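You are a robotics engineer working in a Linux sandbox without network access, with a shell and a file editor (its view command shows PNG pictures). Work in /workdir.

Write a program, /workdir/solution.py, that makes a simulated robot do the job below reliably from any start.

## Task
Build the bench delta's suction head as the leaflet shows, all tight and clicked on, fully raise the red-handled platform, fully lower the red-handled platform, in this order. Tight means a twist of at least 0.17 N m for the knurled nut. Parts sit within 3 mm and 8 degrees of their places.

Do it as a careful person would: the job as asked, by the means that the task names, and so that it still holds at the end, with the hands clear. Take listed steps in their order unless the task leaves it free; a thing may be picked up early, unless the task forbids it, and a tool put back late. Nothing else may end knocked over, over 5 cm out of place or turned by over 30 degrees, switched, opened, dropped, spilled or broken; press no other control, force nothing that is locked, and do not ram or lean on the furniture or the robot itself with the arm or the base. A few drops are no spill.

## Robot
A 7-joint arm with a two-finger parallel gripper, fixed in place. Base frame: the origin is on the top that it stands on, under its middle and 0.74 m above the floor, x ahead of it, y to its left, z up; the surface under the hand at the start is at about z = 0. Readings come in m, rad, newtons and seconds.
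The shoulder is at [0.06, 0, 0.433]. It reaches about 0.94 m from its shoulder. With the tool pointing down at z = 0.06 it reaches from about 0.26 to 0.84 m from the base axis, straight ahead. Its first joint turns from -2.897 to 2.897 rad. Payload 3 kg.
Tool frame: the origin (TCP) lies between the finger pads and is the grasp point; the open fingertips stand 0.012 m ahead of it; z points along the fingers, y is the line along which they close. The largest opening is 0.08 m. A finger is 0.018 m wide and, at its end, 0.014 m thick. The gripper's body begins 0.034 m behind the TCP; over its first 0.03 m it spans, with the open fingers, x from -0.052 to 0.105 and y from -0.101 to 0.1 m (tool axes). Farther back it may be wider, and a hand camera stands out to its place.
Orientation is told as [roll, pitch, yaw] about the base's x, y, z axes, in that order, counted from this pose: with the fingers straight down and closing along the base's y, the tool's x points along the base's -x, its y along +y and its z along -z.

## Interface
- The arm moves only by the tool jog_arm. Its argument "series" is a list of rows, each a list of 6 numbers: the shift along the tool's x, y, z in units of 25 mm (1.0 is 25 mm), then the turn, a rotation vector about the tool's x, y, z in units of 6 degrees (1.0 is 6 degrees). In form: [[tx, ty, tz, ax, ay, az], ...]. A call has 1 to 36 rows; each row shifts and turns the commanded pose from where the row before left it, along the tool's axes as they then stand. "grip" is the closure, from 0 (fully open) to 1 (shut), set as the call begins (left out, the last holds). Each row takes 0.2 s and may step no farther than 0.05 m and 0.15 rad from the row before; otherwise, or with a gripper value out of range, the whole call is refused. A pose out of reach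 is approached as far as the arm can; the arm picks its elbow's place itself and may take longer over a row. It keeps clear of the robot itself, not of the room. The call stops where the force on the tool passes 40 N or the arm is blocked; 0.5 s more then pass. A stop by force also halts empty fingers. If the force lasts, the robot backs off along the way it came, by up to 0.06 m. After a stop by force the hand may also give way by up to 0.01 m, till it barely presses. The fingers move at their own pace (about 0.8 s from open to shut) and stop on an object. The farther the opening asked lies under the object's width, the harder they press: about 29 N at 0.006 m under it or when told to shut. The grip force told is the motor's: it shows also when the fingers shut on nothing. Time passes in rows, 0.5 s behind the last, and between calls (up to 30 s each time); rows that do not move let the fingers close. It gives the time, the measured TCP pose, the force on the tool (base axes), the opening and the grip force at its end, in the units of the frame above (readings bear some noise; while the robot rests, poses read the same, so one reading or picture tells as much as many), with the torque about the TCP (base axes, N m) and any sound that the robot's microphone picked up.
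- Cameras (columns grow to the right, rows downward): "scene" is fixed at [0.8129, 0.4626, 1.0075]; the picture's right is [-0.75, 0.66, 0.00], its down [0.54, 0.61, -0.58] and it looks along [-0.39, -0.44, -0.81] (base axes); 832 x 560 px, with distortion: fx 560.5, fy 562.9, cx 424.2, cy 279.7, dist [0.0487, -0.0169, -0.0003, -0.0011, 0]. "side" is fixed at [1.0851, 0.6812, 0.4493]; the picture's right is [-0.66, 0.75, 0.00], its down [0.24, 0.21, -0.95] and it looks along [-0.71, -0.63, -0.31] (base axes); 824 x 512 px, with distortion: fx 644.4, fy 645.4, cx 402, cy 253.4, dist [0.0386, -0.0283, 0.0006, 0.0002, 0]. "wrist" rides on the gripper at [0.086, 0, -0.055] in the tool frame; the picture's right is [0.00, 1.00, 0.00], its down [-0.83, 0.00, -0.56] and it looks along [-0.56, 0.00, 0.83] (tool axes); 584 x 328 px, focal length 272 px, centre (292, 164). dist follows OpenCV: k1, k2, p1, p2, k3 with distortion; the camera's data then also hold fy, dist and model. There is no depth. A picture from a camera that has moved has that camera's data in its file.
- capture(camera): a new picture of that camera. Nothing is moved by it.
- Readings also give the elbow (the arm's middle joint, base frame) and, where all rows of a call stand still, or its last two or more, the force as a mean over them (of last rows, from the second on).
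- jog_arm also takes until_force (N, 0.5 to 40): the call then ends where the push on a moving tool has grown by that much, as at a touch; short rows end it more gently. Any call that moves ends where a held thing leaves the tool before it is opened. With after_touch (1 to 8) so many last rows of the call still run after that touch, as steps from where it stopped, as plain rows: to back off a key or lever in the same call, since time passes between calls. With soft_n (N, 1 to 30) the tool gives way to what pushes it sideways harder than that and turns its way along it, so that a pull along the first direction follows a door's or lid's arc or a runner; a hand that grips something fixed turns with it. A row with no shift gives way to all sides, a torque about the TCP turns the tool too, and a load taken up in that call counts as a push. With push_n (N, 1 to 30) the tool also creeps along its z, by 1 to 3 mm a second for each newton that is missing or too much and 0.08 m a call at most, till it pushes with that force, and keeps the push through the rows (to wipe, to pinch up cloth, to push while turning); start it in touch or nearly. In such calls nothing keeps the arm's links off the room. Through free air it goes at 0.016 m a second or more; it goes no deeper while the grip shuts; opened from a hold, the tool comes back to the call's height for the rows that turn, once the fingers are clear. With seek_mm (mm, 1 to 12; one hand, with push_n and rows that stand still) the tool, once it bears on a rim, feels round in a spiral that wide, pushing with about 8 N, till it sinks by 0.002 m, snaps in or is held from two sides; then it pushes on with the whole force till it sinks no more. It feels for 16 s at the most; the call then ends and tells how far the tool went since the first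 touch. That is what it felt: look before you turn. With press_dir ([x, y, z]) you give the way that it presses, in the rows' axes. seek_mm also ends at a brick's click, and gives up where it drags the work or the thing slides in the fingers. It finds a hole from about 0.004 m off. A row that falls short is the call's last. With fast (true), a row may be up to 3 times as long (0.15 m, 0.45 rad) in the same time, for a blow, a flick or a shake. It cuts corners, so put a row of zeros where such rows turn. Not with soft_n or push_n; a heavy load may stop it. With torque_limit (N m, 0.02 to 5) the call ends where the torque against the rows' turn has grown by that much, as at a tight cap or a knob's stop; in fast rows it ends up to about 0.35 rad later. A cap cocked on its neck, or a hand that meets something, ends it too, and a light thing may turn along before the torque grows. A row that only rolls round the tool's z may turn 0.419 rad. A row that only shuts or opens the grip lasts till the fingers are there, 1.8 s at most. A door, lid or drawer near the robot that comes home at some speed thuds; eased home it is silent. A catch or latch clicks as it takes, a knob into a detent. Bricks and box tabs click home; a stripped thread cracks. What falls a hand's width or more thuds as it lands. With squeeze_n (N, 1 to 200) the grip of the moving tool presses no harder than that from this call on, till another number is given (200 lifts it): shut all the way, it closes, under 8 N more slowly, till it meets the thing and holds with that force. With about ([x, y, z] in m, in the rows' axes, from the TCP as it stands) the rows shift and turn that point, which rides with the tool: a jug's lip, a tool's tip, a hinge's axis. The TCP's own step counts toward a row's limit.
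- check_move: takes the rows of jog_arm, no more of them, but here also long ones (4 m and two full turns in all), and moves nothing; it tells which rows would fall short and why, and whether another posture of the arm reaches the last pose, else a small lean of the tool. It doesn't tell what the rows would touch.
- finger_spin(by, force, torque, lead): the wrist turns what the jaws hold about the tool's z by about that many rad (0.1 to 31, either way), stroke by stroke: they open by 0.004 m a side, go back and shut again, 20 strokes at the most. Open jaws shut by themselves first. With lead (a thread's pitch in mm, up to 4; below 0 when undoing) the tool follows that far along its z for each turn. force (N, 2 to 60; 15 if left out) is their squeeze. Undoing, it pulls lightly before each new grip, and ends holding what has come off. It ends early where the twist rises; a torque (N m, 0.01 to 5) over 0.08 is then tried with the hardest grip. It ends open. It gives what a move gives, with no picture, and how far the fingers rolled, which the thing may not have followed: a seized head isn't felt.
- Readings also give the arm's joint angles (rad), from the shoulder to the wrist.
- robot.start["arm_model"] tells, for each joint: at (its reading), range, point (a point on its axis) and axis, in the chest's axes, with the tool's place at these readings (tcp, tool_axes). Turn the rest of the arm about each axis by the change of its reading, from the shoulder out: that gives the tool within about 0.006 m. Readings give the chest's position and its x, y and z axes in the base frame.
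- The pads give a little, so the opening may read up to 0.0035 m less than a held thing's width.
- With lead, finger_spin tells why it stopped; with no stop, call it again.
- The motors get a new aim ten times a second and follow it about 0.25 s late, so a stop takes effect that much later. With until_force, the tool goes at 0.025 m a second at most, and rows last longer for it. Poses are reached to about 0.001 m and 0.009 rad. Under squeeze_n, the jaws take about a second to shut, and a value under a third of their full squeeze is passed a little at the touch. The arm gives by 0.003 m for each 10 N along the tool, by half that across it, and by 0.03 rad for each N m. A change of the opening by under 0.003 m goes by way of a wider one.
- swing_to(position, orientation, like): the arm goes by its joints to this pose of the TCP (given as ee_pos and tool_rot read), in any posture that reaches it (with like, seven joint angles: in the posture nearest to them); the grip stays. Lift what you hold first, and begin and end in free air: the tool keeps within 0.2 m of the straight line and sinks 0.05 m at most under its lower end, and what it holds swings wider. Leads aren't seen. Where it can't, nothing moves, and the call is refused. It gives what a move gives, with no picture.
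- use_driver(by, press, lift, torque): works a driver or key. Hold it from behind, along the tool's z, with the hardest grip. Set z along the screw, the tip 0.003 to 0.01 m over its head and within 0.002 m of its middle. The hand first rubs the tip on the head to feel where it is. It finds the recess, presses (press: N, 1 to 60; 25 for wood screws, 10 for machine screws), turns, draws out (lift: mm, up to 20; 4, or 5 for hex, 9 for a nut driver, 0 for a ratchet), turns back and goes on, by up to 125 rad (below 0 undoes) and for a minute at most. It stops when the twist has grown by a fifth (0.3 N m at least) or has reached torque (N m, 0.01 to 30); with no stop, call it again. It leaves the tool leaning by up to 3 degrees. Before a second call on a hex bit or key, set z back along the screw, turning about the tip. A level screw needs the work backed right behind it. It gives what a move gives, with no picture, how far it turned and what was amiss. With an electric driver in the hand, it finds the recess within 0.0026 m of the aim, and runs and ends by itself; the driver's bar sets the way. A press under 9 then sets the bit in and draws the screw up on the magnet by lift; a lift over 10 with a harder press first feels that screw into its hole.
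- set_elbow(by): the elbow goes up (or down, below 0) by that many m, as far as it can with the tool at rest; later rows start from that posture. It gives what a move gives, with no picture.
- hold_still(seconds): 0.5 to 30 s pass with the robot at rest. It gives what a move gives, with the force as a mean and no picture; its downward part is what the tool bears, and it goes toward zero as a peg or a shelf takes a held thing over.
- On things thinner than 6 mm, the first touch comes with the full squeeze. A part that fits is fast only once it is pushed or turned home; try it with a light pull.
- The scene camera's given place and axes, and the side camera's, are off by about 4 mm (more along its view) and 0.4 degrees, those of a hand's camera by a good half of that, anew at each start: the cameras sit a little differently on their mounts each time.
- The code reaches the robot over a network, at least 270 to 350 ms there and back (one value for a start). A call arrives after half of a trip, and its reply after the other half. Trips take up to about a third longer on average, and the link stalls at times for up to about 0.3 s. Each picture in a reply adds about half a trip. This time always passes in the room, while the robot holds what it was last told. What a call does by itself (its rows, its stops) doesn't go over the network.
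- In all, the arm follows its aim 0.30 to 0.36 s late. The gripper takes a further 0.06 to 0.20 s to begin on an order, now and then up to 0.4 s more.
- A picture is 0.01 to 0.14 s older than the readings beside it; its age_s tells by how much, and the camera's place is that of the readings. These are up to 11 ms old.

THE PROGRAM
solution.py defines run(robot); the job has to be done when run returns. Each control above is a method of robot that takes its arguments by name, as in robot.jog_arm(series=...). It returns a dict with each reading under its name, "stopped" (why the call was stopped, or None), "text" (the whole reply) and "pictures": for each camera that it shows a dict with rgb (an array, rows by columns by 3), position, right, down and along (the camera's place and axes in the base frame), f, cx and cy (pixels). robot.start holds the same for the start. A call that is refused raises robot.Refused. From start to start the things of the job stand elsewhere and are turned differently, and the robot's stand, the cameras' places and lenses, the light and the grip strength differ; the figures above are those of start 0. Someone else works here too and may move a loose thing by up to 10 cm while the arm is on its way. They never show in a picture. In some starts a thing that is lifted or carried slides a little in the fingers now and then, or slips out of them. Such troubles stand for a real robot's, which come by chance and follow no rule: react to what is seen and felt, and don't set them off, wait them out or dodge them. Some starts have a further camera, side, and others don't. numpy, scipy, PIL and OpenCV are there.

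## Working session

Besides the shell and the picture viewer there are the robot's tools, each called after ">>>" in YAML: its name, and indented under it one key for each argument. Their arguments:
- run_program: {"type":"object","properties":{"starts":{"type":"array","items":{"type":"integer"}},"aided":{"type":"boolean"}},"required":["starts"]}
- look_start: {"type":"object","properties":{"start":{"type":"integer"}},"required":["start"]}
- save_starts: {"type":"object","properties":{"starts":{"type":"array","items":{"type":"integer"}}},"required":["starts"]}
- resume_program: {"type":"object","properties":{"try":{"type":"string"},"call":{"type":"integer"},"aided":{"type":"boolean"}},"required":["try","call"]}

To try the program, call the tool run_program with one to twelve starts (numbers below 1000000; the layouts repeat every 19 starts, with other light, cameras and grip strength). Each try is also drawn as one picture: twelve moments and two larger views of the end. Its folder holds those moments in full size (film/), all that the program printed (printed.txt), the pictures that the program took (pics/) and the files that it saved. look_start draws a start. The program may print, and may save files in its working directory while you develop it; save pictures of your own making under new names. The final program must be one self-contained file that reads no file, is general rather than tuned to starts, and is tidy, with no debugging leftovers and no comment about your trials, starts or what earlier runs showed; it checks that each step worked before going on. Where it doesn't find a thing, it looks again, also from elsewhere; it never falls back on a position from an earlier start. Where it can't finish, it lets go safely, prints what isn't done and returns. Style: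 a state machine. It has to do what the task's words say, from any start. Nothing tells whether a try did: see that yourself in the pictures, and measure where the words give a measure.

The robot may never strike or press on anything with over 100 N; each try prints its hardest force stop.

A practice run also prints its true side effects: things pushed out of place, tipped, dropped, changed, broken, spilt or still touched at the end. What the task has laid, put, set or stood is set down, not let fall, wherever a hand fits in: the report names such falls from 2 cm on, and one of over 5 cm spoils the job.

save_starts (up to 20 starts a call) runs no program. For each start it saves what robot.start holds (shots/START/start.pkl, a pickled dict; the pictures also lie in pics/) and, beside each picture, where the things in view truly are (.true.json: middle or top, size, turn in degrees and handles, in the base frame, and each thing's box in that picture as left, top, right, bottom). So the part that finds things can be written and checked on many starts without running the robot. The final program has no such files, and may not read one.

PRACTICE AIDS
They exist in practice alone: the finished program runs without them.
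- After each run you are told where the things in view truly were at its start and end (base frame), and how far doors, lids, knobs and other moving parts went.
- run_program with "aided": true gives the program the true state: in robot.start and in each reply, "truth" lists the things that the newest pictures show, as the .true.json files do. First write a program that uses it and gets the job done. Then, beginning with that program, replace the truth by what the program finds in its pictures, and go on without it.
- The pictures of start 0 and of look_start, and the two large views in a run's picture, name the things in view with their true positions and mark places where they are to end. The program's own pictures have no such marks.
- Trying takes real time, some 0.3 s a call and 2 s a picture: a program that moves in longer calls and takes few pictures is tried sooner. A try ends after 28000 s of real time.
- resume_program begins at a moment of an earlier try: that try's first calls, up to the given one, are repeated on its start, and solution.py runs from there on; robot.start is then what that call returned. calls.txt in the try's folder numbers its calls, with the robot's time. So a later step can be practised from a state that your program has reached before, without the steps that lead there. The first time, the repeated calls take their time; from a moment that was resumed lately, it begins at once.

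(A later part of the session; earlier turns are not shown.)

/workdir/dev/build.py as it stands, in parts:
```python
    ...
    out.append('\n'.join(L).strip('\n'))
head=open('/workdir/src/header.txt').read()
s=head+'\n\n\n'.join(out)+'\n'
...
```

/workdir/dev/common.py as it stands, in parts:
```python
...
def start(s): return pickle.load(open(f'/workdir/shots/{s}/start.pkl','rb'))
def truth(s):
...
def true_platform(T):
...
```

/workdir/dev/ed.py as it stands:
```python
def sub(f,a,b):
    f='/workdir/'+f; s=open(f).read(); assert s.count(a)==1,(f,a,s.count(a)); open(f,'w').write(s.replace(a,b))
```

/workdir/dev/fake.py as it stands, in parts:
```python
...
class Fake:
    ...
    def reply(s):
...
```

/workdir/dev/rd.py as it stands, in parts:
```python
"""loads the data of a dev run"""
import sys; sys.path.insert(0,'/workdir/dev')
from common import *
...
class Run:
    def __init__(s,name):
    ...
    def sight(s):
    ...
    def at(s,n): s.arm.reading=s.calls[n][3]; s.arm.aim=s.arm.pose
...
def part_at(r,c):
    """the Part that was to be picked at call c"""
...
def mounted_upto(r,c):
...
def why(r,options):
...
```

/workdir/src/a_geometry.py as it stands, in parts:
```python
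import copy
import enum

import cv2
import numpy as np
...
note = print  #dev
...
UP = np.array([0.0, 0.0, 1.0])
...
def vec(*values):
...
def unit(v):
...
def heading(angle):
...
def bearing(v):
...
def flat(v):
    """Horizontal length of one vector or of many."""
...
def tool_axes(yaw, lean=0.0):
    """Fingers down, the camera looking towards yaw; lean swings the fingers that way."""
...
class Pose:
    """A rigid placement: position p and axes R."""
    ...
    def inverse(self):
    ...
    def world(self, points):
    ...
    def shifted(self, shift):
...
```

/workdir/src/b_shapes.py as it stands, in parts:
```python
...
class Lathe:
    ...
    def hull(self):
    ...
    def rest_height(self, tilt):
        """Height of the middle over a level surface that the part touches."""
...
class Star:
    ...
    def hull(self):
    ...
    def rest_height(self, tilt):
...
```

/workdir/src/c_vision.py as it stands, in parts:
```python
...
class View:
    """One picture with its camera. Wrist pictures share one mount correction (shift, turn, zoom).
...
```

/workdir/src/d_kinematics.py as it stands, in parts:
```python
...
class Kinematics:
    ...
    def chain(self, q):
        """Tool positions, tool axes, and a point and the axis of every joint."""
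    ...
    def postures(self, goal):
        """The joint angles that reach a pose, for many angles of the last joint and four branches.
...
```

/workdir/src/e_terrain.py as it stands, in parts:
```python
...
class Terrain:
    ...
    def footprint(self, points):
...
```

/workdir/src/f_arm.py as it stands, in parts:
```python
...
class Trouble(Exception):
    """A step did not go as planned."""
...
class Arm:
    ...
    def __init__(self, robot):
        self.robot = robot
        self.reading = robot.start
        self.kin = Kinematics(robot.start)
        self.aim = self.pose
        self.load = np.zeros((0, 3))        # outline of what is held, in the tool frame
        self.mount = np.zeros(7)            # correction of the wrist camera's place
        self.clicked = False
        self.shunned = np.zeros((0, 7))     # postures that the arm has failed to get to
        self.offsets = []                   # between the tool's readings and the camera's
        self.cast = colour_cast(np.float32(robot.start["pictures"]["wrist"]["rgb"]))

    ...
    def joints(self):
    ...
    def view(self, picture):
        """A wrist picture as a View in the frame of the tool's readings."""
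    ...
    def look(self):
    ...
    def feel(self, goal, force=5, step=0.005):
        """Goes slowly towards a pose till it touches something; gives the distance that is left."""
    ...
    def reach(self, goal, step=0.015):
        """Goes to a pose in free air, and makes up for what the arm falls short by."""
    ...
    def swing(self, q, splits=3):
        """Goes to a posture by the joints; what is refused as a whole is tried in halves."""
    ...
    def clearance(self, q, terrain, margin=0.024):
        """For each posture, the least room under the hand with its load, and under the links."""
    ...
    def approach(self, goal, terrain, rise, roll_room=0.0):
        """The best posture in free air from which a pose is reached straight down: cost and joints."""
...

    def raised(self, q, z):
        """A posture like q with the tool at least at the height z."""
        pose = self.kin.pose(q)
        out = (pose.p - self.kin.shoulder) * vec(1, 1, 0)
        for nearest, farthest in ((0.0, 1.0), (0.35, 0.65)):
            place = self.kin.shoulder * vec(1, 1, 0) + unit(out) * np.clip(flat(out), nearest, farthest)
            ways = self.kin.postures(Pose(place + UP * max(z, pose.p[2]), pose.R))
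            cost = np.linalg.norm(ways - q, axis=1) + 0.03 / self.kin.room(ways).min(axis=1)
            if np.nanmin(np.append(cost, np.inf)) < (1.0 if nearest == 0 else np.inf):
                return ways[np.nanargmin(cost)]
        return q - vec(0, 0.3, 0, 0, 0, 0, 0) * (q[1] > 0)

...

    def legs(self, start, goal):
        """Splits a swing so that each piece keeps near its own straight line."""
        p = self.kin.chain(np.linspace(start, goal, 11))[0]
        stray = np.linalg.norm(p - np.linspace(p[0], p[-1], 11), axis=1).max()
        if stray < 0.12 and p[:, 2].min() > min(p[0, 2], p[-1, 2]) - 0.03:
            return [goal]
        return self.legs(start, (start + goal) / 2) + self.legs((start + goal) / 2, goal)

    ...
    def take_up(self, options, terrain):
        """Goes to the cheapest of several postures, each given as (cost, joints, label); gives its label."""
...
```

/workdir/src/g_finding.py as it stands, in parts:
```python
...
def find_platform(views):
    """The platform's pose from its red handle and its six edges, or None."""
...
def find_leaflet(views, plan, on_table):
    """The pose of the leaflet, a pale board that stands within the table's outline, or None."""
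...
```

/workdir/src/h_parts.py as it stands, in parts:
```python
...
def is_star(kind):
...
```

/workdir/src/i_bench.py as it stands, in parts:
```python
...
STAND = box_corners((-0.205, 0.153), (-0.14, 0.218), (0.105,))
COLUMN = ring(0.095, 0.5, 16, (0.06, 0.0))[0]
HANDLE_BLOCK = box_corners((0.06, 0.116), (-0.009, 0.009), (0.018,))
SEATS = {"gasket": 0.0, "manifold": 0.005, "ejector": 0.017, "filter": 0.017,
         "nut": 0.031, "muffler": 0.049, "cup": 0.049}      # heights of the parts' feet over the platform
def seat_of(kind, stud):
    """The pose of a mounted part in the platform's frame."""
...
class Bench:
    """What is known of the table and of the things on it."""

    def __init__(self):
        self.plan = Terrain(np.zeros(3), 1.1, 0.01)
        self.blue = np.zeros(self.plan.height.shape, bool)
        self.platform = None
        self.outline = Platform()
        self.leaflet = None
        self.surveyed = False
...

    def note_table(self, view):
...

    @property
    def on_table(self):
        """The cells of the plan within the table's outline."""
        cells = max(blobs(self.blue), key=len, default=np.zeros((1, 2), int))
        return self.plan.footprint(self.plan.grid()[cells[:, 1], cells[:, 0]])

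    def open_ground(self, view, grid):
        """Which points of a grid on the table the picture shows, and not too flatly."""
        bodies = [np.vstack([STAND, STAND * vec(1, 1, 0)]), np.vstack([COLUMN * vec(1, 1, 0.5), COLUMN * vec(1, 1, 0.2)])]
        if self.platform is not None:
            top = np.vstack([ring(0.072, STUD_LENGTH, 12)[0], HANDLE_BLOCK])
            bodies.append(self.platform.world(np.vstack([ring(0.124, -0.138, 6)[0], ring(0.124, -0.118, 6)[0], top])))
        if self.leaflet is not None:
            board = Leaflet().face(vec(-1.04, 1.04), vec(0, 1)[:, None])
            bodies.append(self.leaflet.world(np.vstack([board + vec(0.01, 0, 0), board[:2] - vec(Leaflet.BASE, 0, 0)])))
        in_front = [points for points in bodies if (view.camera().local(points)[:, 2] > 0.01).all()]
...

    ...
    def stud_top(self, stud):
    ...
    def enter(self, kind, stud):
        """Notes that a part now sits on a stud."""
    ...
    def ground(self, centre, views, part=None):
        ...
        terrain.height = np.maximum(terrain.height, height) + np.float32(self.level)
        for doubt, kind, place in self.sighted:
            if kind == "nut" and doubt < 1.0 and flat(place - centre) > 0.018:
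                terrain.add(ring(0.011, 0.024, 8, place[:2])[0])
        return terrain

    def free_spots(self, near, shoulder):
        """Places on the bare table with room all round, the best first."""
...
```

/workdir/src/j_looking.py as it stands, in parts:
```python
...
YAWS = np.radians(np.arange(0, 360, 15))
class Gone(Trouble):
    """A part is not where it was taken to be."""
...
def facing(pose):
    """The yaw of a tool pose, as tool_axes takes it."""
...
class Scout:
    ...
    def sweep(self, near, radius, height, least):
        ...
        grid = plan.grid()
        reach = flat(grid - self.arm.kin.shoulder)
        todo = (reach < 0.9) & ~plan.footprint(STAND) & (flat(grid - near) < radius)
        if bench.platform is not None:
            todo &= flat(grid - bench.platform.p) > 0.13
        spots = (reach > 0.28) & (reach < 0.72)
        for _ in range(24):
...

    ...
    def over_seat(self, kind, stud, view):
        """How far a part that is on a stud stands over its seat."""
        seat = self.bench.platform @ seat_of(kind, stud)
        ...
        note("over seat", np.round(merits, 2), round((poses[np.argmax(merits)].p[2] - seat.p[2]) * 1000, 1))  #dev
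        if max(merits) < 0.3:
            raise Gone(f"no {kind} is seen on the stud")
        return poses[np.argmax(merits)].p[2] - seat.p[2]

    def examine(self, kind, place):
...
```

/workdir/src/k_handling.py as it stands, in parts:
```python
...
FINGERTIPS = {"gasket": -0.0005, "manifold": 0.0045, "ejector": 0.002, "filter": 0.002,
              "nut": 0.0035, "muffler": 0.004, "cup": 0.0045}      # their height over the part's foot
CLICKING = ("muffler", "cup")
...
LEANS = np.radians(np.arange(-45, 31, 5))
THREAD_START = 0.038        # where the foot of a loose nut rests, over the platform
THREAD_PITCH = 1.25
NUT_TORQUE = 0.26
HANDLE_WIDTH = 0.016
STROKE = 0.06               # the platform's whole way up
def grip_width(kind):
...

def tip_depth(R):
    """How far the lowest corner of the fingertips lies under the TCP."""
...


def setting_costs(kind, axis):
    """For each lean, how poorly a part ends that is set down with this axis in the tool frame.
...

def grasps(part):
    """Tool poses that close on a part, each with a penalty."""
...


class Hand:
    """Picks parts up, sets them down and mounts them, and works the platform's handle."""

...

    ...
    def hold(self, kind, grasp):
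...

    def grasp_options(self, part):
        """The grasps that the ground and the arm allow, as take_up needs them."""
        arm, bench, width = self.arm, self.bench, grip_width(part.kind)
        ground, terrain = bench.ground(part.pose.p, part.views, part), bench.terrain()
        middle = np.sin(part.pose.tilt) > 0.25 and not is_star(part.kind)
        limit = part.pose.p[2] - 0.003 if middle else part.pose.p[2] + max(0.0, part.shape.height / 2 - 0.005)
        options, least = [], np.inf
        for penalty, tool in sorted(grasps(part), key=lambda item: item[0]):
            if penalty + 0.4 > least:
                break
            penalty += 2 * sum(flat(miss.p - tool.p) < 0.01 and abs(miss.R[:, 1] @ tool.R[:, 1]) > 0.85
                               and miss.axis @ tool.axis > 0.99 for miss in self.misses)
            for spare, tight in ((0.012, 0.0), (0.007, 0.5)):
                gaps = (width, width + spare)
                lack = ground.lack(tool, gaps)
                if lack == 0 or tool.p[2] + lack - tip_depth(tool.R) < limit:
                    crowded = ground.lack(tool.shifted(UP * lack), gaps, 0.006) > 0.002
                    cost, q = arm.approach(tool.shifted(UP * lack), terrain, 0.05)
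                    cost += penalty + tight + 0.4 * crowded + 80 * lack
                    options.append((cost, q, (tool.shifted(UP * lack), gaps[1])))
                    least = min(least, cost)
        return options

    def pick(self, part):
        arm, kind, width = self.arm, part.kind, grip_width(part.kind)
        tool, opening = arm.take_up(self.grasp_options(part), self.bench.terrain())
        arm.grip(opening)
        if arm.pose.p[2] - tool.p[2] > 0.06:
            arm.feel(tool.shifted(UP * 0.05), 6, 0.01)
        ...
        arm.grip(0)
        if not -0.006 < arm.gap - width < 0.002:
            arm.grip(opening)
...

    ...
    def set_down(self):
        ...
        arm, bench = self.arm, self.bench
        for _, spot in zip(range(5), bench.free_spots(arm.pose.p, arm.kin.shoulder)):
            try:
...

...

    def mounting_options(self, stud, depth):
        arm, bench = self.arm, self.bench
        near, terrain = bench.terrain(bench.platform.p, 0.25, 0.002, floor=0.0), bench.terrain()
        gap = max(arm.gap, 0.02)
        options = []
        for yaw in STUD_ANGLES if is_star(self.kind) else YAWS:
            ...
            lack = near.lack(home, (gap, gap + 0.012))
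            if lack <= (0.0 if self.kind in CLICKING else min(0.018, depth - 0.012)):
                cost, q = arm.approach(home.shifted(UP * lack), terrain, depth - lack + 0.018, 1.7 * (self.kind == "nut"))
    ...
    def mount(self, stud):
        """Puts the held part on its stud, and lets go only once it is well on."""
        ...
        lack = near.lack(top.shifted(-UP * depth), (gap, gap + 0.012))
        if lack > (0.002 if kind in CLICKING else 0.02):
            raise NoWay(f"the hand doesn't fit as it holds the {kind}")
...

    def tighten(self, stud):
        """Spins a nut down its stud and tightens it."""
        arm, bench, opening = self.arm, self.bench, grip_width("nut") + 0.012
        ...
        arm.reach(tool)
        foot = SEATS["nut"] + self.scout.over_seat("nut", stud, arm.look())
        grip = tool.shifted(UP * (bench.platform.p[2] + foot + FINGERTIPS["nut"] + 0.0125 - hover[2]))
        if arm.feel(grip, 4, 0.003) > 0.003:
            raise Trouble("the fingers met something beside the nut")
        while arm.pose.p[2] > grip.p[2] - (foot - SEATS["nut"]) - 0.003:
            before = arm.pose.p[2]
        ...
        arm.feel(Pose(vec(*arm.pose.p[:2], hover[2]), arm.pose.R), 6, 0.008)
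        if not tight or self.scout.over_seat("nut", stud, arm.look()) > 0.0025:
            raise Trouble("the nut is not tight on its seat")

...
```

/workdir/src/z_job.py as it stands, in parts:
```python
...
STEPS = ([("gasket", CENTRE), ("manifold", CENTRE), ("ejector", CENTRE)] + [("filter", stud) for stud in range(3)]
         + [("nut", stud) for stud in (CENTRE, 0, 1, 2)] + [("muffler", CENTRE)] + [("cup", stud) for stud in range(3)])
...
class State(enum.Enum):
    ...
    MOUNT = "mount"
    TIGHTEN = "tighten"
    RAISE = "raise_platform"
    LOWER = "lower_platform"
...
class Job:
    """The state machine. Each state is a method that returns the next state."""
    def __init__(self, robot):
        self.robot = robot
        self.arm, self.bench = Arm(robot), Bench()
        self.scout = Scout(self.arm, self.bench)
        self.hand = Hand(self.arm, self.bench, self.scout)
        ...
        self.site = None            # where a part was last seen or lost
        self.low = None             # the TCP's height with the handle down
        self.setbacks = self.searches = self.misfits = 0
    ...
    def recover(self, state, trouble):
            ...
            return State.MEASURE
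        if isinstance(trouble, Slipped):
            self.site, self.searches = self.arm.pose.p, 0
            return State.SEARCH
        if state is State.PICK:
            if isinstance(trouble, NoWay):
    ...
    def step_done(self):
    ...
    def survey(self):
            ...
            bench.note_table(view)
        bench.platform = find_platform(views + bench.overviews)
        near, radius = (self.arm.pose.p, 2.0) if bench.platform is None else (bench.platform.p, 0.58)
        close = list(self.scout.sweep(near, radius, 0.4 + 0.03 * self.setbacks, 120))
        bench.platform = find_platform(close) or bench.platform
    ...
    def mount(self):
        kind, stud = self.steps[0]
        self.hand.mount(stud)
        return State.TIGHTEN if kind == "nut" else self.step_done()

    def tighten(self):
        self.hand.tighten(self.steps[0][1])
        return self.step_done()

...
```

```bash
cd /workdir && cat > /tmp/e2.py <<'E'
import sys; sys.path.insert(0,'/workdir/dev')
from ed import sub
B='src/i_bench.py'
sub(B,'''    def __init__(self):
        self.plan''','''    def __init__(self, shoulder):
        self.shoulder = shoulder
        self.plan''')
sub(B,'''    def open_ground(self''','''    def from_wall(self, points):
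        """How far points are at least from the wall, which runs behind both the leaflet and the robot."""
        if self.leaflet is None:
            return np.ones(points.shape[:-1])
        ways = [(points - anchor) @ self.leaflet.R for anchor in (self.leaflet.p, self.shoulder)]
        return np.max([WALL_GAP + way[..., 0] - 0.17 * np.abs(way[..., 1]) for way in ways], axis=0)

    def open_ground(self''')
sub(B,'''HANDLE_BLOCK =''','''WALL_GAP = 0.265
HANDLE_BLOCK =''')
sub(B,'''        if self.leaflet is not None:
            for along in''','''        if self.leaflet is not None:
            terrain.height[self.from_wall(terrain.grid()) < 0] = 1.5
            for along in''')
sub(B,'''        for doubt, kind, place in self.sighted:
            if kind == "nut" and doubt < 1.0 and flat(place - centre) > 0.018:''','''        own = 0.0 if part is None else part.shape.radius + 0.008
        for doubt, kind, place in self.sighted:
            if kind == "nut" and doubt < 1.0 and flat(place - centre) > own:''')
s=open('/workdir/'+B).read(); s=s[:s.index('    def free_spots')]+'''    def free_spots(self, near, radius):
        """Places on the bare table for a part of this radius, with room all round, the best first."""
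        grid, fixtures = self.plan.grid(), self.terrain(floor=0.0)
        bare = self.blue & (fixtures.at(fixtures.height, grid) < 0.01)
        for doubt, kind, place in self.sighted:
            bare &= (doubt > 1.0) | (flat(grid - place) > SHAPES[kind].radius + 0.008)
        room = cv2.distanceTransform(np.uint8(bare), cv2.DIST_L2, 3) * self.plan.cell - radius
        spare = cv2.distanceTransform(np.uint8(bare | ~self.on_table), cv2.DIST_L2, 3) * self.plan.cell
        toward_post = unit((grid - self.shoulder)[..., :2]) @ unit((POST - self.shoulder)[:2])
        cost = (4 * np.maximum(0, toward_post - 0.6) + 10 * np.maximum(0, 0.12 - spare)
                + 10 * np.maximum(0, 0.06 - room) + 10 * np.maximum(0, 0.3 - self.from_wall(grid))
                + 6 * np.maximum(0, np.abs(flat(grid - self.shoulder) - 0.47) - 0.1)
                + flat(grid - near) + 1e3 * (room < 0.02))
        while cost.min() < 1e3:
            spot = grid.reshape(-1, 3)[cost.argmin()]
            cost += 1e3 * (flat(grid - spot) < 0.07)
            yield spot
'''
open('/workdir/'+B,'w').write(s)

L='src/j_looking.py'
sub(L,'''        reach = flat(grid - self.arm.kin.shoulder)
        todo = (reach < 0.9) & ~plan.footprint(STAND) & (flat(grid - near) < radius)
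''','''        reach, from_wall = flat(grid - bench.shoulder), bench.from_wall(grid)
        todo = (reach < 0.9) & (from_wall > 0.15) & ~plan.footprint(STAND) & (flat(grid - near) < radius)
''')
sub(L,'spots = (reach > 0.28) & (reach < 0.72)','spots = (reach > 0.28) & (reach < 0.72) & (from_wall > 0.25)')
sub(L,'''        if max(merits) < 0.3:
            raise Gone(f"no {kind} is seen on the stud")
        return poses[np.argmax(merits)].p[2] - seat.p[2]
''','''        return poses[np.argmax(merits)].p[2] - seat.p[2] if max(merits) > 0.4 else np.inf
''')
sub(L,'''"""How far a part that is on a stud stands over its seat."""''','''"""How far a part that is on a stud stands over its seat; infinite where none is seen."""''')

H='src/k_handling.py'
s=open('/workdir/'+H).read()
a,b=s.index('def grasps(part)'),s.index('class Hand')
s=s[:a]+'''def star_grasps(part):
    """Across one of its arms."""
    for arm, side, lean in itertools.product(STUD_ANGLES - STUD_ANGLES[0], (0, np.pi), LEANS):
        R = part.pose.R @ tool_axes(arm + side, lean)
        for out, penalty in ((STAR_GRIP, 0.0), (STAR_GRIP + 0.008, 1.0)):
            foot = part.pose.world(out * heading(arm) - UP * part.shape.height / 2)
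            tool = Pose(foot + UP * (FINGERTIPS[part.kind] + tip_depth(R)), R)
            yield penalty + lean_cost(lean), tool, grip_width(part.kind)


def standing_grasps(part):
    """From any side; one that is upside down is taken so that it can be laid on its side."""
    foot = part.pose.p + UP * (FINGERTIPS[part.kind] - part.shape.height / 2)
    for lean in LEANS:
        penalty = lean_cost(lean) if part.upright else setting_costs(part.kind, part.pose.axis @ tool_axes(0, lean)).min()
        for yaw, aside in itertools.product(YAWS, (0.0, -0.004, 0.004)):
            R = tool_axes(yaw, lean)
            tool = Pose(foot + aside * heading(yaw) + UP * tip_depth(R), R)
            yield penalty + 400 * abs(aside), tool, grip_width(part.kind)


def lying_grasps(part):
    """Round the middle, so that it can be stood up; failing that by its ends, to take it elsewhere."""
    shape, pose = part.shape, part.pose
    foot = pose.p + UP * (0.0015 - shape.rest_height(pose.tilt))
    for side, lean in itertools.product((0, np.pi), LEANS):
        R = tool_axes(bearing(pose.axis) + side, lean)
        tool = Pose(foot + 0.2 * shape.height * pose.axis * vec(1, 1, 0) + UP * tip_depth(R), R)
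        yield setting_costs(part.kind, pose.axis @ R).min() + 0.5 * lean ** 2, tool, grip_width(part.kind)
        if np.sin(pose.tilt) > 0.9:
            R = tool_axes(bearing(pose.axis) + side + np.pi / 2, lean)
            yield 4.5 + abs(lean), Pose(foot + UP * tip_depth(R), R), shape.height


def grasps(part):
    """The ways to close on a part, each as (penalty, tool pose, width), the best first."""
    ways = star_grasps if is_star(part.kind) else standing_grasps if part.standing else lying_grasps
    return sorted(ways(part), key=lambda grasp: grasp[0])


'''+s[b:]
a,b=s.index('    def grasp_options'),s.index('        arm.grip(opening)\n        if arm.pose.p[2] - tool')
s=s[:a]+'''    def grasp_options(self, part):
        """The grasps that the ground and the arm allow, as take_up needs them."""
        arm, bench = self.arm, self.bench
        ground, terrain = bench.ground(part.pose.p, part.views + bench.overviews, part), bench.terrain()
        highest = part.pose.p[2] + (max(0.0, part.shape.height / 2 - 0.004) if part.standing else -0.003)
        options, least = [], np.inf
        for penalty, tool, width in grasps(part):
            if penalty + 0.4 > least:
                break
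            penalty += 2 * sum(flat(miss.p - tool.p) < 0.01 and abs(miss.R[:, 1] @ tool.R[:, 1]) > 0.85
                               for miss in self.misses)
            for spare, margin, tight in ((0.012, 0.002, 0.0), (0.007, 0.002, 0.5), (0.005, 0.0, 2.0)):
                gaps = (width, width + spare)
                lack = ground.lack(tool, gaps, margin)
                raised = tool.shifted(UP * lack)
                if penalty + tight < least and (lack == 0 or raised.p[2] - tip_depth(tool.R) < highest):
                    crowded = ground.lack(raised, gaps, 0.006) > 0.002
                    cost, q = arm.approach(raised, terrain, 0.05)
                    cost += penalty + tight + 0.4 * crowded + 80 * lack
                    options.append((cost, q, (raised, *gaps)))
                    least = min(least, cost)
        return options

    def pick(self, part):
        arm, kind = self.arm, part.kind
        tool, width, opening = arm.take_up(self.grasp_options(part), self.bench.terrain())
'''+s[b:]
open('/workdir/'+H,'w').write(s)
sub(H,'''def tip_depth(R):''','''def lean_cost(lean):
    return 4 * abs(lean) + 0.5 * (lean != 0)


def tip_depth(R):''')
sub(H,'''THREAD_START =''','''STAR_GRIP = 0.027           # how far out a star's arm is gripped
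THREAD_START =''')
sub(H,'bench.free_spots(arm.pose.p, arm.kin.shoulder)','bench.free_spots(arm.pose.p, SHAPES[self.kind].radius)')
sub(H,'''    def mounting_options(self, stud, depth):
        arm, bench = self.arm, self.bench
        near, terrain = bench.terrain(bench.platform.p, 0.25, 0.002, floor=0.0), bench.terrain()
        gap = max(arm.gap, 0.02)
''','''    @property
    def free_slide(self):
        """How far the held part may be left to slide on by itself, where the hand doesn't fit in."""
        return {"gasket": 0.024, "manifold": 0.02, "ejector": 0.015, "filter": 0.015, "nut": 0.008}.get(self.kind, 0.0)

    def mounting_options(self, stud, depth):
        arm, bench = self.arm, self.bench
        near, terrain = bench.terrain(bench.platform.p, 0.25, 0.002, floor=0.0), bench.terrain()
        gap = max(arm.gap, 0.02)
''')
sub(H,'if lack <= (0.0 if self.kind in CLICKING else min(0.018, depth - 0.012)):','if lack <= self.free_slide:')
sub(H,'if lack > (0.002 if kind in CLICKING else 0.02):','if lack > self.free_slide + 0.004:')
sub(H,'''    def tighten(self, stud):''','''    def press(self, kind, stud):
        """Presses on a part's top with the fingertips; gives how far it then stands over its seat."""
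        arm, terrain, seat = self.arm, self.bench.terrain(), self.bench.platform @ seat_of(kind, stud)
        top = seat.shifted(UP * (SHAPES[kind].height / 2 + 0.012))
        tools = [top @ Pose(STAR_GRIP * is_star(kind) * heading(yaw), tool_axes(yaw + side))
                 for yaw in (YAWS[::8] if is_star(kind) else YAWS[:12]) for side in (0, np.pi)]
        tool = arm.take_up([(*arm.approach(tool, terrain, 0.02), tool) for tool in tools], terrain)
        arm.grip(2 * STUD_RADIUS + 0.004)
        hover = arm.aim
        arm.reach(Pose(vec(*tool.p[:2], hover.p[2]), tool.R))
        arm.feel(tool.shifted(-UP * 0.005), 12 if kind in CLICKING else 5, 0.002)
        over = arm.pose.p[2] - tool.p[2]
        note("pressed", kind, round(over * 1000, 1))  #dev
        arm.feel(hover, 10)
        if over < -0.0035:
            raise Gone(f"there is no {kind} on the stud")
        return over

    def over_seat(self, kind, stud, allowed):
        """How far a part stands over its seat: by sight, and by touch where that leaves doubt."""
        seen = self.scout.over_seat(kind, stud, self.arm.look())
        return seen if seen <= allowed else self.press(kind, stud)

    def tighten(self, stud, over):''')
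sub(H,'''        """Spins a nut down its stud and tightens it."""''','''        """Spins a nut that stands so far over its seat down its stud, and tightens it."""''')
sub(H,'''        foot = SEATS["nut"] + self.scout.over_seat("nut", stud, arm.look())
        grip = tool.shifted(UP * (bench.platform.p[2] + foot + FINGERTIPS["nut"] + 0.0125 - hover[2]))
''','''        grip = tool.shifted(UP * (bench.platform.p[2] + SEATS["nut"] + over + FINGERTIPS["nut"] + 0.0125 - hover[2]))
''')
sub(H,'grip.p[2] - (foot - SEATS["nut"]) - 0.003','grip.p[2] - over - 0.003')
sub(H,'''        if not tight or self.scout.over_seat("nut", stud, arm.look()) > 0.0025:
            raise Trouble("the nut is not tight on its seat")''','''        if not tight or self.over_seat("nut", stud, ON_SEAT) > ON_SEAT:
            raise Trouble("the nut is not tight on its seat")''')
sub(H,'''NUT_TORQUE =''','''ON_SEAT = 0.0025
NUT_TORQUE =''')
sub('src/h_parts.py','''    @property
    def upright(self):''','''    @property
    def standing(self):
        """It rests on one of its ends, the right one or not."""
        return is_star(self.kind) or np.sin(self.pose.tilt) < 0.01

    @property
    def upright(self):''')
sub('src/header.txt','import copy\nimport enum\n' if 'import copy' in open('/workdir/src/header.txt').read() else 'Each part','Each part') 
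sub('src/a_geometry.py','import enum\n','import enum\nimport itertools\n')

J='src/z_job.py'
sub(J,'''        self.arm, self.bench = Arm(robot), Bench()
''','''        self.arm = Arm(robot)
        self.bench = Bench(self.arm.kin.shoulder)
''')
sub(J,'''    TIGHTEN = "tighten"
''','''    CHECK = "check"
    TIGHTEN = "tighten"
''')
sub(J,'''        self.low = None ''','''        self.over = None            # how far the last part stands over its seat
        self.low = None ''')
sub(J,'''        if isinstance(trouble, Slipped):
            self.site, self.searches = self.arm.pose.p, 0
            return State.SEARCH
''','''        if isinstance(trouble, Slipped) or isinstance(trouble, Gone) and state in (State.CHECK, State.TIGHTEN):
            self.site, self.searches = self.arm.pose.p, 0
            at_stud = flat(self.site - self.bench.stud_top(self.steps[0][1])) < 0.04
            return State.CHECK if at_stud and state is State.MOUNT else State.SEARCH
        if state is State.TIGHTEN:
            return State.CHECK
''')
sub(J,'''        bench.platform = find_platform(views + bench.overviews)
''','''        bench.platform = find_platform(views + bench.overviews)
        bench.leaflet = find_leaflet(views, bench.plan, bench.on_table)
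''')
sub(J,'''        kind, stud = self.steps[0]
        self.hand.mount(stud)
        return State.TIGHTEN if kind == "nut" else self.step_done()

    def tighten(self):
        self.hand.tighten(self.steps[0][1])
''','''        self.hand.mount(self.steps[0][1])
        return State.CHECK

    def check(self):
        """Makes sure that the part is on its seat, or a nut on its thread."""
        kind, stud = self.steps[0]
        allowed = ON_SEAT + (THREAD_START - SEATS["nut"]) * (kind == "nut")
        self.over = self.hand.over_seat(kind, stud, allowed)
        if self.over > allowed:
            raise Trouble(f"the {kind} hangs too high on its stud")
        return State.TIGHTEN if kind == "nut" else self.step_done()

    def tighten(self):
        self.hand.tighten(self.steps[0][1], self.over)
''')
E
python /tmp/e2.py && cd dev && cat > t36.py <<'E'
from rd import *
for n,c in ((21,200),(24,100),(24,132),(25,249),(30,49),(34,121),(37,244),(31,30),(33,29),(21,77)):
    r=Run(f'018_start{n}'); r.sight()
    c=min([int(m.group(1)) for m in re.finditer(r'>> PICK .* call (\d+)',r.text)],key=lambda x:abs(x-c))
    mounted_upto(r,c); p=part_at(r,c); t=time.time(); O=r.hand.grasp_options(p); t=time.time()-t
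    s=''
    for o in sorted(O,key=lambda o:o[0])[:2]:
        tool,w,op=o[2]; s+=f' | {o[0]:.1f} yaw {np.degrees(facing(tool)):.0f} lean {np.degrees(np.arcsin(-tool.R[2,0])):.0f} w {w:.3f}+{op-w:.3f} tips {tool.p[2]-tip_depth(tool.R):.4f}'
    print(n,p.kind,why(r,O),f't {t:.1f}',s)
E
python t36.py
```

```text
21 filter options 1 finite 1 routes [12] start clear 0.022 best [3.7] t 0.7  | 3.7 yaw 70 lean -45 w 0.017+0.005 tips 0.0010
24 filter options 5 finite 5 routes [13, 13, 13, 13] start clear 0.031 best [1.2, 1.2] t 0.8  | 1.2 yaw 60 lean -0 w 0.017+0.012 tips 0.0078 | 1.2 yaw -120 lean -0 w 0.017+0.012 tips 0.0078
24 filter options 0 finite 0 routes [] start clear 0.036 best [] t 0.7 
25 nut options 10 finite 10 routes [13, 13, 13, 13] start clear 0.017 best [3.5, 3.6] t 2.9  | 3.5 yaw 90 lean -25 w 0.023+0.007 tips 0.0104 | 3.6 yaw -90 lean 25 w 0.023+0.007 tips 0.0104
30 manifold options 1 finite 1 routes [13] start clear 0.034 best [0.2] t 0.4  | 0.2 yaw 43 lean 0 w 0.020+0.012 tips 0.0117
34 filter options 14 finite 14 routes [12, 11, 13, 12] start clear 0.013 best [2.4, 2.5] t 2.0  | 2.4 yaw -90 lean 15 w 0.017+0.012 tips 0.0011 | 2.5 yaw 90 lean -15 w 0.017+0.012 tips 0.0011
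37 nut options 21 finite 3 routes [13, 13, 11] start clear 0.022 best [2.2, 2.7] t 1.7  | 2.2 yaw 165 lean 15 w 0.023+0.012 tips 0.0031 | 2.7 yaw 165 lean 15 w 0.023+0.007 tips 0.0031
31 gasket options 2 finite 2 routes [13, 13] start clear 0.031 best [0.6, 1.1] t 0.3  | 0.6 yaw 106 lean 0 w 0.020+0.012 tips 0.0190 | 1.1 yaw 106 lean 0 w 0.020+0.007 tips 0.0190
33 gasket options 10 finite 1 routes [13] start clear 0.045 best [1.2] t 0.6  | 1.2 yaw 35 lean 5 w 0.020+0.012 tips 0.0190 | inf yaw 35 lean 0 w 0.020+0.012 tips 0.0190
21 ejector options 7 finite 7 routes [12, 12, 12, 12] start clear 0.035 best [1.0, 1.3] t 0.6  | 1.0 yaw -120 lean -0 w 0.026+0.012 tips 0.0160 | 1.3 yaw -105 lean -0 w 0.026+0.012 tips 0.0160
```

```bash
cd /workdir && cat > /tmp/e3.py <<'E'
import sys; sys.path.insert(0,'/workdir/dev')
from ed import sub
H='src/k_handling.py'
sub(H,'''        if np.sin(pose.tilt) > 0.9:
            R = tool_axes(bearing(pose.axis) + side + np.pi / 2, lean)
            yield 4.5 + abs(lean), Pose(foot + UP * tip_depth(R), R), shape.height
''','''    for skew, lean in itertools.product(YAWS, LEANS[1::2]):
        R = tool_axes(bearing(pose.axis) + skew, lean)
        across = shape.hull() @ pose.R.T @ R[:, 1]
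        tool = Pose(foot + R[:, 1] * (across.min() + across.max()) / 2 + UP * tip_depth(R), R)
        yield 4.5 + abs(np.sin(2 * skew)) + abs(lean), tool, np.ptp(across)
''')
sub(H,'failing that by its ends, to take it elsewhere','failing that from any side, to take it elsewhere')
sub(H,'if not -0.006 < arm.gap - width < 0.002:','if not 0.55 * width < arm.gap < width + 0.002:')
E
python /tmp/e3.py; cd dev; python t36.py | head -3; cat fake.py | head -70
```

```text
21 filter options 1 finite 1 routes [12] start clear 0.022 best [3.7] t 0.8  | 3.7 yaw 70 lean -45 w 0.017+0.005 tips 0.0010
24 filter options 5 finite 5 routes [13, 13, 13, 13] start clear 0.031 best [1.2, 1.2] t 0.6  | 1.2 yaw 60 lean -0 w 0.017+0.012 tips 0.0078 | 1.2 yaw -120 lean -0 w 0.017+0.012 tips 0.0078
24 filter options 4 finite 3 routes [8, 5, 8] start clear 0.036 best [6.4, 6.8] t 1.3  | 6.4 yaw 35 lean -30 w 0.020+0.012 tips 0.0010 | 6.8 yaw 20 lean -30 w 0.021+0.012 tips 0.0010
"""A kinematic stand-in for the robot, to check planning code without the simulator."""
import sys; sys.path.insert(0,'/workdir/dev')
from common import *
from j_looking import *
class Fake:
    class Refused(Exception): pass
    def __init__(s,n): s.start=start(n); s.K=Kinematics(s.start); s.q=np.array(s.start['joint angles']); s.gap=0.08; s.n=0; s.cmd=s.K.pose(s.q)
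    def reply(s):
        g=s.K.pose(s.q); return {'ee_pos':g.p,'tool_rot':Rotation.from_matrix(g.R@TOOL_DOWN).as_euler('xyz'),'joint angles':s.q,'finger_gap':s.gap,'stopped':None,'text':''}
    def swing_to(s,position,orientation,like): s.q=np.array(like); s.n+=1; s.cmd=s.K.pose(s.q); return s.reply()
    def jog_arm(s,series,grip=None,**k):
        if grip is not None: s.gap=0.08*(1-grip)
        for r in series: s.cmd=s.cmd@Pose(np.array(r[:3])*0.025,turn(np.array(r[3:])*np.radians(6)))
        Q=s.K.postures(s.cmd); s.q=Q[np.nanargmin(np.linalg.norm(Q-s.q,axis=1))]; return s.reply()
    def capture(s,camera):
        c=s.K.pose(s.q)@WRIST_CAMERA; return {'pictures':{'wrist':{**s.start['pictures']['wrist'],'rgb':np.zeros((328,584,3)),'position':c.p,'right':c.R[:,0],'down':c.R[:,1],'along':c.R[:,2]}}}
if __name__=='__main__':
    n=int(sys.argv[1]); r=Fake(n); arm=Arm(r); bench=Bench(); sc=Scout(arm,bench)
    P=r.start['pictures']; V=[View(P[c]) for c in ('scene','side') if c in P]+[arm.view(P['wrist'])]
    for v in V: bench.note_table(v)
    bench.platform=true_platform(truth(n)); t=time.time()
    for v in sc.sweep(bench.platform.p,0.58,120): print('view',v.eye,time.time()-t)
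    bench.leaflet=find_leaflet(V,bench.plan,bench.on_table); bench.surveyed=True
    for T in truth(n)[:4]:
        t=time.time(); a=sc.look_at(np.array(T['centre']),0.22,np.radians(-22)); b=sc.look_at(np.array(T['centre']),0.16,0,[a]); print(T['name'],T['centre'],a.eye,b.eye,time.time()-t)
```

```bash
cd /workdir/dev && cat > t39.py <<'E'
from fake import *
from z_job import *
import j_looking,k_handling
j_looking.note=k_handling.note=lambda *a:None
for n in range(int(sys.argv[1]),int(sys.argv[2])):
    r=Fake(n); j=Job(r); arm,b,h=j.arm,j.bench,j.hand
    P=r.start['pictures']; V=[View(P[c]) for c in ('scene','side') if c in P]+[arm.view(P['wrist'])]
    for v in V: b.note_table(v)
    b.platform=true_platform(truth(n)); b.leaflet=find_leaflet(V,b.plan,b.on_table); b.surveyed=True
    s=f'{n} r {flat(b.platform.p-b.shoulder):.2f} '
    for kind,stud in STEPS:
        sh=SHAPES[kind]; R=tool_axes(0); 
        tool=Pose(STAR_GRIP*is_star(kind)*heading(0)+UP*(FINGERTIPS[kind]-sh.height/2+0.012),R)
        r.gap=grip_width(kind)-0.001; arm.reading=r.reply(); h.hold(kind,tool.inverse())
        depth=STUD_LENGTH-(THREAD_START if kind=='nut' else SEATS[kind])
        O=[o for o in h.mounting_options(stud,depth) if np.isfinite(o[0])]
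        try: arm.take_up(O,b.terrain()); s+=f' {kind[0]}{len(O)}/{min(o[0] for o in O):.1f}'+('F' if abs(arm.joints[4])>1.5 else '')
        except NoWay: s+=f' {kind[0]}{len(O)}/XX'
        arm.load=arm.load[:0]; b.enter(kind,stud)
    near, terrain = b.terrain(b.platform.p, 0.3, 0.002, floor=0.0, handle=False), b.terrain(); O=[]
    for yaw in (0, np.pi):
        for lean in LEANS[1::2]:
            tool = b.platform @ Pose(HANDLE + vec(0.002, 0, 0.006), tool_axes(yaw, lean))
            if near.lack(tool, (HANDLE_WIDTH, 0.032), 0.004) == 0: O.append((round(arm.approach(tool, terrain, STROKE + 0.01)[0]+abs(lean),1),round(yaw),round(np.degrees(lean))))
    print(s,'handle',len(O),sorted(O)[:2],flush=True)
E
(python t39.py 0 10 > /tmp/a.txt & python t39.py 10 19 > /tmp/b.txt; wait); cat /tmp/a.txt /tmp/b.txt
```

```text
0 r 0.31  g3/1.6 m3/1.2 e24/1.0 f24/0.9 f24/1.2F f24/1.0 n24/0.7 n24/0.4 n24/1.2F n24/0.7 m24/0.7 c24/0.3 c24/1.2F c24/0.3 handle 7 [(np.float64(0.3), 3, 0), (np.float64(0.5), 3, 10)]
1 r 0.28  g3/1.8 m3/1.3 e24/1.2F f24/1.2F f23/1.2F f24/1.0 n24/1.2F n14/1.2F n23/1.1F n24/0.4 m24/1.2F c16/1.5F c23/1.2F c24/XX handle 7 [(np.float64(0.7), 3, 20), (np.float64(0.8), 0, -30)]
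2 r 0.31  g3/1.6 m3/1.1 e24/1.0 f24/1.1 f24/1.2F f24/0.9 n24/0.8 n24/0.9 n24/1.2F n24/0.7 m24/0.8 c24/0.8 c24/1.4F c24/0.3 handle 7 [(np.float64(0.7), 0, -30), (np.float64(0.7), 3, 10)]
3 r 0.46  g3/0.7 m3/0.3 e24/0.2 f24/0.1 f24/0.2 f24/0.2 n24/0.1 n24/0.1 n24/0.2 n24/0.1 m24/0.1 c24/0.1 c24/0.2 c24/0.1 handle 7 [(np.float64(0.2), 3, 0), (np.float64(0.4), 3, -10)]
4 r 0.31  g3/1.6 m3/1.2 e24/1.0 f24/0.9 f24/1.2F f24/1.0 n24/0.7 n24/0.4 n24/1.2F n24/0.7 m24/0.7 c24/0.3 c24/1.2F c24/0.3 handle 7 [(np.float64(0.3), 3, 0), (np.float64(0.5), 3, 10)]
5 r 0.40  g3/0.8 m3/0.4 e24/0.8 f24/0.8 f24/0.9 f24/0.2 n24/0.7 n24/0.7 n24/0.7 n24/0.2 m24/0.7 c24/0.6 c24/0.3 c24/0.1 handle 7 [(np.float64(0.6), 3, 0), (np.float64(0.6), 3, 10)]
6 r 0.53  g3/0.8 m3/0.3 e24/0.1 f24/0.1 f24/0.1 f24/0.1 n24/0.1 n24/0.1 n24/0.1 n24/0.1 m24/0.1 c24/0.1 c24/0.1 c24/0.1 handle 7 [(np.float64(0.2), 3, 0), (np.float64(0.4), 3, -10)]
7 r 0.32  g3/1.6 m3/1.1 e24/1.0 f24/0.9 f24/1.2F f24/0.9 n24/0.5 n24/0.3 n24/1.2F n24/0.7 m24/0.4 c24/0.3 c24/1.2F c24/0.3 handle 7 [(np.float64(0.4), 3, 0), (np.float64(0.5), 3, 10)]
8 r 0.40  g3/0.8 m3/0.3 e24/0.8 f24/0.8 f24/0.9 f24/0.2 n24/0.7 n24/0.7 n24/0.7 n24/0.2 m24/0.7 c24/0.6 c24/0.3 c24/0.1 handle 7 [(np.float64(0.6), 3, 0), (np.float64(0.6), 3, 10)]
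9 r 0.27  g3/1.8F m3/1.4F e24/1.1F f24/1.1F f21/1.2F f24/1.0 n24/1.2F n24/1.1F n21/1.1F n24/0.5 m24/1.2F c24/1.1F c21/1.1F c24/XX handle 7 [(np.float64(0.9), 0, -30), (np.float64(0.9), 3, -10)]
10 r 0.38  g3/1.0 m3/0.9 e24/0.9 f24/0.9 f24/1.0 f24/0.2 n24/0.7 n24/0.7 n24/0.3 n24/0.2 m24/0.6 c24/0.6 c24/0.3 c24/0.2 handle 7 [(np.float64(0.6), 3, 0), (np.float64(0.6), 3, 10)]
11 r 0.47  g3/0.8 m3/0.3 e24/0.2 f24/0.2 f24/0.2 f24/0.1 n24/0.1 n24/0.1 n24/0.2 n24/0.1 m24/0.1 c24/0.1 c24/0.2 c24/0.1 handle 7 [(np.float64(0.7), 0, -30), (np.float64(0.8), 3, -10)]
12 r 0.42  g3/0.8 m3/0.4 e24/0.2 f24/0.2 f24/0.2 f24/0.9 n24/0.2 n24/0.1 n24/0.2 n24/0.7 m24/0.2 c24/0.1 c24/0.1 c24/0.6 handle 7 [(np.float64(0.3), 3, 0), (np.float64(0.4), 3, -10)]
13 r 0.45  g3/0.8 m3/0.3 e24/0.2 f24/0.2 f24/0.2 f24/0.1 n24/0.2 n24/0.1 n24/0.2 n24/0.1 m24/0.1 c24/0.1 c24/0.2 c24/0.1 handle 7 [(np.float64(0.7), 0, -30), (np.float64(0.7), 3, 0)]
14 r 0.49  g3/0.8 m3/0.3 e24/0.2 f24/0.2 f24/0.2 f24/0.1 n24/0.1 n24/0.1 n24/0.1 n24/0.1 m24/0.1 c24/0.1 c24/0.1 c24/0.1 handle 7 [(np.float64(0.7), 0, -30), (np.float64(0.8), 3, -10)]
15 r 0.31  g3/1.6 m3/1.1 e24/1.0 f24/1.1 f24/1.2F f24/0.9 n24/0.8 n24/0.8 n24/1.2F n24/0.7 m24/0.7 c24/0.8 c24/XX c24/0.2 handle 7 [(np.float64(0.6), 3, 10), (np.float64(0.7), 0, -30)]
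16 r 0.40  g3/0.8 m3/0.3 e24/0.8 f24/0.7 f24/0.9 f24/0.2 n24/0.7 n24/0.7 n24/0.7 n24/0.2 m24/0.7 c24/0.6 c24/0.3 c24/0.1 handle 7 [(np.float64(0.6), 3, 0), (np.float64(0.6), 3, 10)]
17 r 0.39  g3/1.0 m3/0.8 e24/0.8 f24/0.9 f24/0.9 f24/0.2 n24/0.7 n24/0.7 n24/0.6 n24/0.2 m24/0.6 c24/0.6 c24/0.3 c24/0.2 handle 7 [(np.float64(0.7), 0, -30), (np.float64(0.8), 3, 0)]
18 r 0.35  g3/1.5 m3/1.1 e24/0.9 f24/0.9 f24/1.1 f24/XX n24/0.6 n24/0.6 n24/0.9 n24/0.7 m24/0.3 c24/0.2 c24/0.9 c24/0.7 handle 7 [(np.float64(0.5), 3, 0), (np.float64(0.5), 3, 10)]
```

```bash
cd /workdir/dev && sed -e 's/        except NoWay: s+=.*/        except NoWay:\n            T=b.terrain(); O.sort(key=lambda o:o[0]); a=arm.joints; g=O[0][1]; print(n,kind,stud,a.round(2),g.round(2),arm.clearance(np.array([a,g]),T,0.016))\n            for z in (0.25,0.33,0.42):\n                rt=[a,arm.raised(a,z),arm.raised(g,z),g]; print(z,np.round(rt[1:3],2).tolist(),[round(arm.clearance(np.linspace(x,y,40),T,0.016).min(),3) for x,y in zip(rt,rt[1:])],[round(arm.link_clearance(np.linspace(x,y,40),T,0.016).min(),3) for x,y in zip(rt,rt[1:])])/' t39.py > t40.py; for n in 1 15 18; do python t40.py $n $((n+1)) | head -4; done
```

```text
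1 cup 2 [ 1.05  0.22 -1.8   2.71 -2.71 -0.53 -0.35] [-0.59 -0.22  0.01  2.95  0.01  0.41 -1.37] [0.012 0.021]
0.25 [[1.19, 0.18, -1.9, 2.69, -2.81, -0.53, -0.23], [-0.59, -0.28, 0.01, 2.94, 0.01, 0.48, -1.37]] [np.float64(0.012), np.float64(-0.01), np.float64(0.021)] [np.float64(0.179), np.float64(0.121), np.float64(0.165)]
0.33 [[0.54, -1.05, -1.16, 2.74, -1.0, 1.24, -2.21], [-0.59, -0.54, 0.01, 2.88, 0.01, 0.8, -1.37]] [np.float64(-0.941), np.float64(-0.941), np.float64(0.021)] [np.float64(-0.941), np.float64(-0.941), np.float64(0.165)]
0.42 [[0.58, -1.16, -0.96, 2.61, -0.86, 1.5, -2.21], [-0.59, -0.69, 0.01, 2.74, 0.0, 1.1, -1.37]] [np.float64(-0.958), np.float64(-0.958), np.float64(0.021)] [np.float64(-0.958), np.float64(-0.958), np.float64(0.165)]
15 cup 1 [-0.46 -0.32 -0.01  3.01 -0.01  0.46 -1.25] [ 0.45  0.2  -1.32  2.6  -2.75 -0.52 -0.95] [0.012 0.025]
0.25 [[-0.46, -0.35, -0.01, 3.01, -0.01, 0.48, -1.25], [0.46, -0.81, -1.41, 2.79, -1.11, 0.92, -2.87]] [np.float64(0.012), np.float64(-0.898), np.float64(-0.898)] [np.float64(0.182), np.float64(-0.898), np.float64(-0.898)]
0.33 [[-0.46, -0.62, -0.01, 2.94, -0.01, 0.82, -1.25], [0.34, -0.96, -1.13, 2.75, -0.94, 1.17, -2.93]] [np.float64(0.012), np.float64(-0.918), np.float64(-0.918)] [np.float64(0.182), np.float64(-0.918), np.float64(-0.918)]
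0.42 [[-0.46, -0.77, -0.01, 2.78, -0.01, 1.13, -1.25], [0.37, -1.1, -0.94, 2.62, -0.81, 1.44, -2.93]] [np.float64(0.012), np.float64(-0.939), np.float64(-0.939)] [np.float64(0.182), np.float64(-0.939), np.float64(-0.939)]
18 filter 2 [ 0.19 -0.41 -1.05  2.96 -0.77  0.52 -0.65] [ 1.17  0.09 -1.74  2.73  0.22  0.44 -0.77] [0.018 0.018]
0.25 [[0.13, -0.52, -0.98, 2.96, -0.76, 0.64, -0.65], [1.41, 0.21, -1.95, 2.72, 0.38, 0.53, -0.89]] [np.float64(0.018), np.float64(-0.023), np.float64(0.018)] [np.float64(0.255), np.float64(0.15), np.float64(0.179)]
0.33 [[0.09, -0.83, -0.82, 2.9, -0.69, 1.01, -0.65], [1.6, 0.49, -2.19, 2.65, 0.53, 0.86, -1.01]] [np.float64(-0.872), np.float64(-0.872), np.float64(0.018)] [np.float64(-0.872), np.float64(-0.872), np.float64(0.055)]
0.42 [[0.15, -0.81, -0.72, 2.65, -0.53, 1.21, -0.71], [1.67, 0.63, -2.36, 2.53, 0.48, 1.14, -1.01]] [np.float64(-0.865), np.float64(-0.865), np.float64(0.018)] [np.float64(-0.865), np.float64(-0.865), np.float64(0.078)]
```

```bash
cd /workdir && cat > /tmp/e4.py <<'E'
import sys; sys.path.insert(0,'/workdir/dev')
from ed import sub
F='/workdir/src/f_arm.py'; s=open(F).read()
a,b=s.index('    def raised('),s.index('    def legs(')
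s=s[:a]+'''    def raised(self, q, z, terrain):
        """A free posture like q with the tool at least at the height z."""
        pose = self.kin.pose(q)
        out = (pose.p - self.kin.shoulder) * vec(1, 1, 0)
        place = pose.p + UP * max(0.0, z - pose.p[2])
        ways = [self.kin.postures(Pose(place + shift, pose.R))
                for shift in (np.zeros(3), unit(out) * np.clip(flat(out), 0.35, 0.65) - out)]
        cost = np.concatenate([np.linalg.norm(way - q, axis=1) + 0.03 / self.kin.room(way).min(axis=1) + 0.4 * i
                               for i, way in enumerate(ways)])
        best = np.vstack(ways)[np.argsort(cost)[:min(20, np.isfinite(cost).sum())]]
        return np.vstack([best[self.clearance(best, terrain) > 0.008], q])[0]

    def detours(self, start, goal, terrain):
        """Free postures with the fingers downward, scattered round the middle of a swing."""
        q = (start + goal) / 2 + self.dice.normal(size=(1500, 7)) * vec(0.4, 0.3, 0.4, 0.3, 0.6, 0.4, 0.3)
        p, R, _, _ = self.kin.chain(q)
        q = q[(self.kin.room(q).min(axis=1) > 0.1) & (np.abs(p[:, 2] - 0.33) < 0.1) & (R[:, 2, 2] < -0.7)]
        return q[self.clearance(q, terrain) > 0.02][:40]

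    def route_cost(self, route, terrain):
        path = np.vstack([np.linspace(a, b, int(np.abs(b - a).max() / 0.03) + 2) for a, b in zip(route, route[1:])])
        if self.clearance(path, terrain, margin=0.016).min() < 0.005:
            return np.inf
        length = np.abs(np.diff(route, axis=0)).max(axis=1).sum()
        return length + 0.5 * len(route) + 6 * self.kin.chain(path)[0][:, 2].max()

    def routes(self, goal, terrain):
        """Lists of postures that lead to the goal in free air, the shortest and lowest first."""
        start = self.joints
        options = [[start, goal]]
        for z in (0.15, 0.42, 0.33, 0.25):
            up, over = self.raised(start, z, terrain), self.raised(goal, z, terrain)
            options += [[start, up, goal], [start, over, goal], [start, up, over, goal]]
        costs = [self.route_cost(route, terrain) for route in options]
        if np.isfinite(costs).sum() < 3:
            for via in self.detours(start, goal, terrain):
                options += [[start, via, goal], [start, up, via, over, goal]]
                costs += [self.route_cost(route, terrain) for route in options[-2:]]
        return [options[i][1:] for i in np.argsort(costs) if np.isfinite(costs[i])]

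'''+s[b:]
open(F,'w').write(s)
sub('src/f_arm.py','''        self.offsets = []  ''','''        self.dice = np.random.default_rng(0)
        self.offsets = []  ''')
E
python /tmp/e4.py; cd dev; (python t39.py 0 10 > /tmp/a.txt & python t39.py 10 19 > /tmp/b.txt; wait); cat /tmp/a.txt /tmp/b.txt | cut -c1-150 | grep -c XX;  cat /tmp/a.txt /tmp/b.txt | wc -l
```

```text
0
19
```

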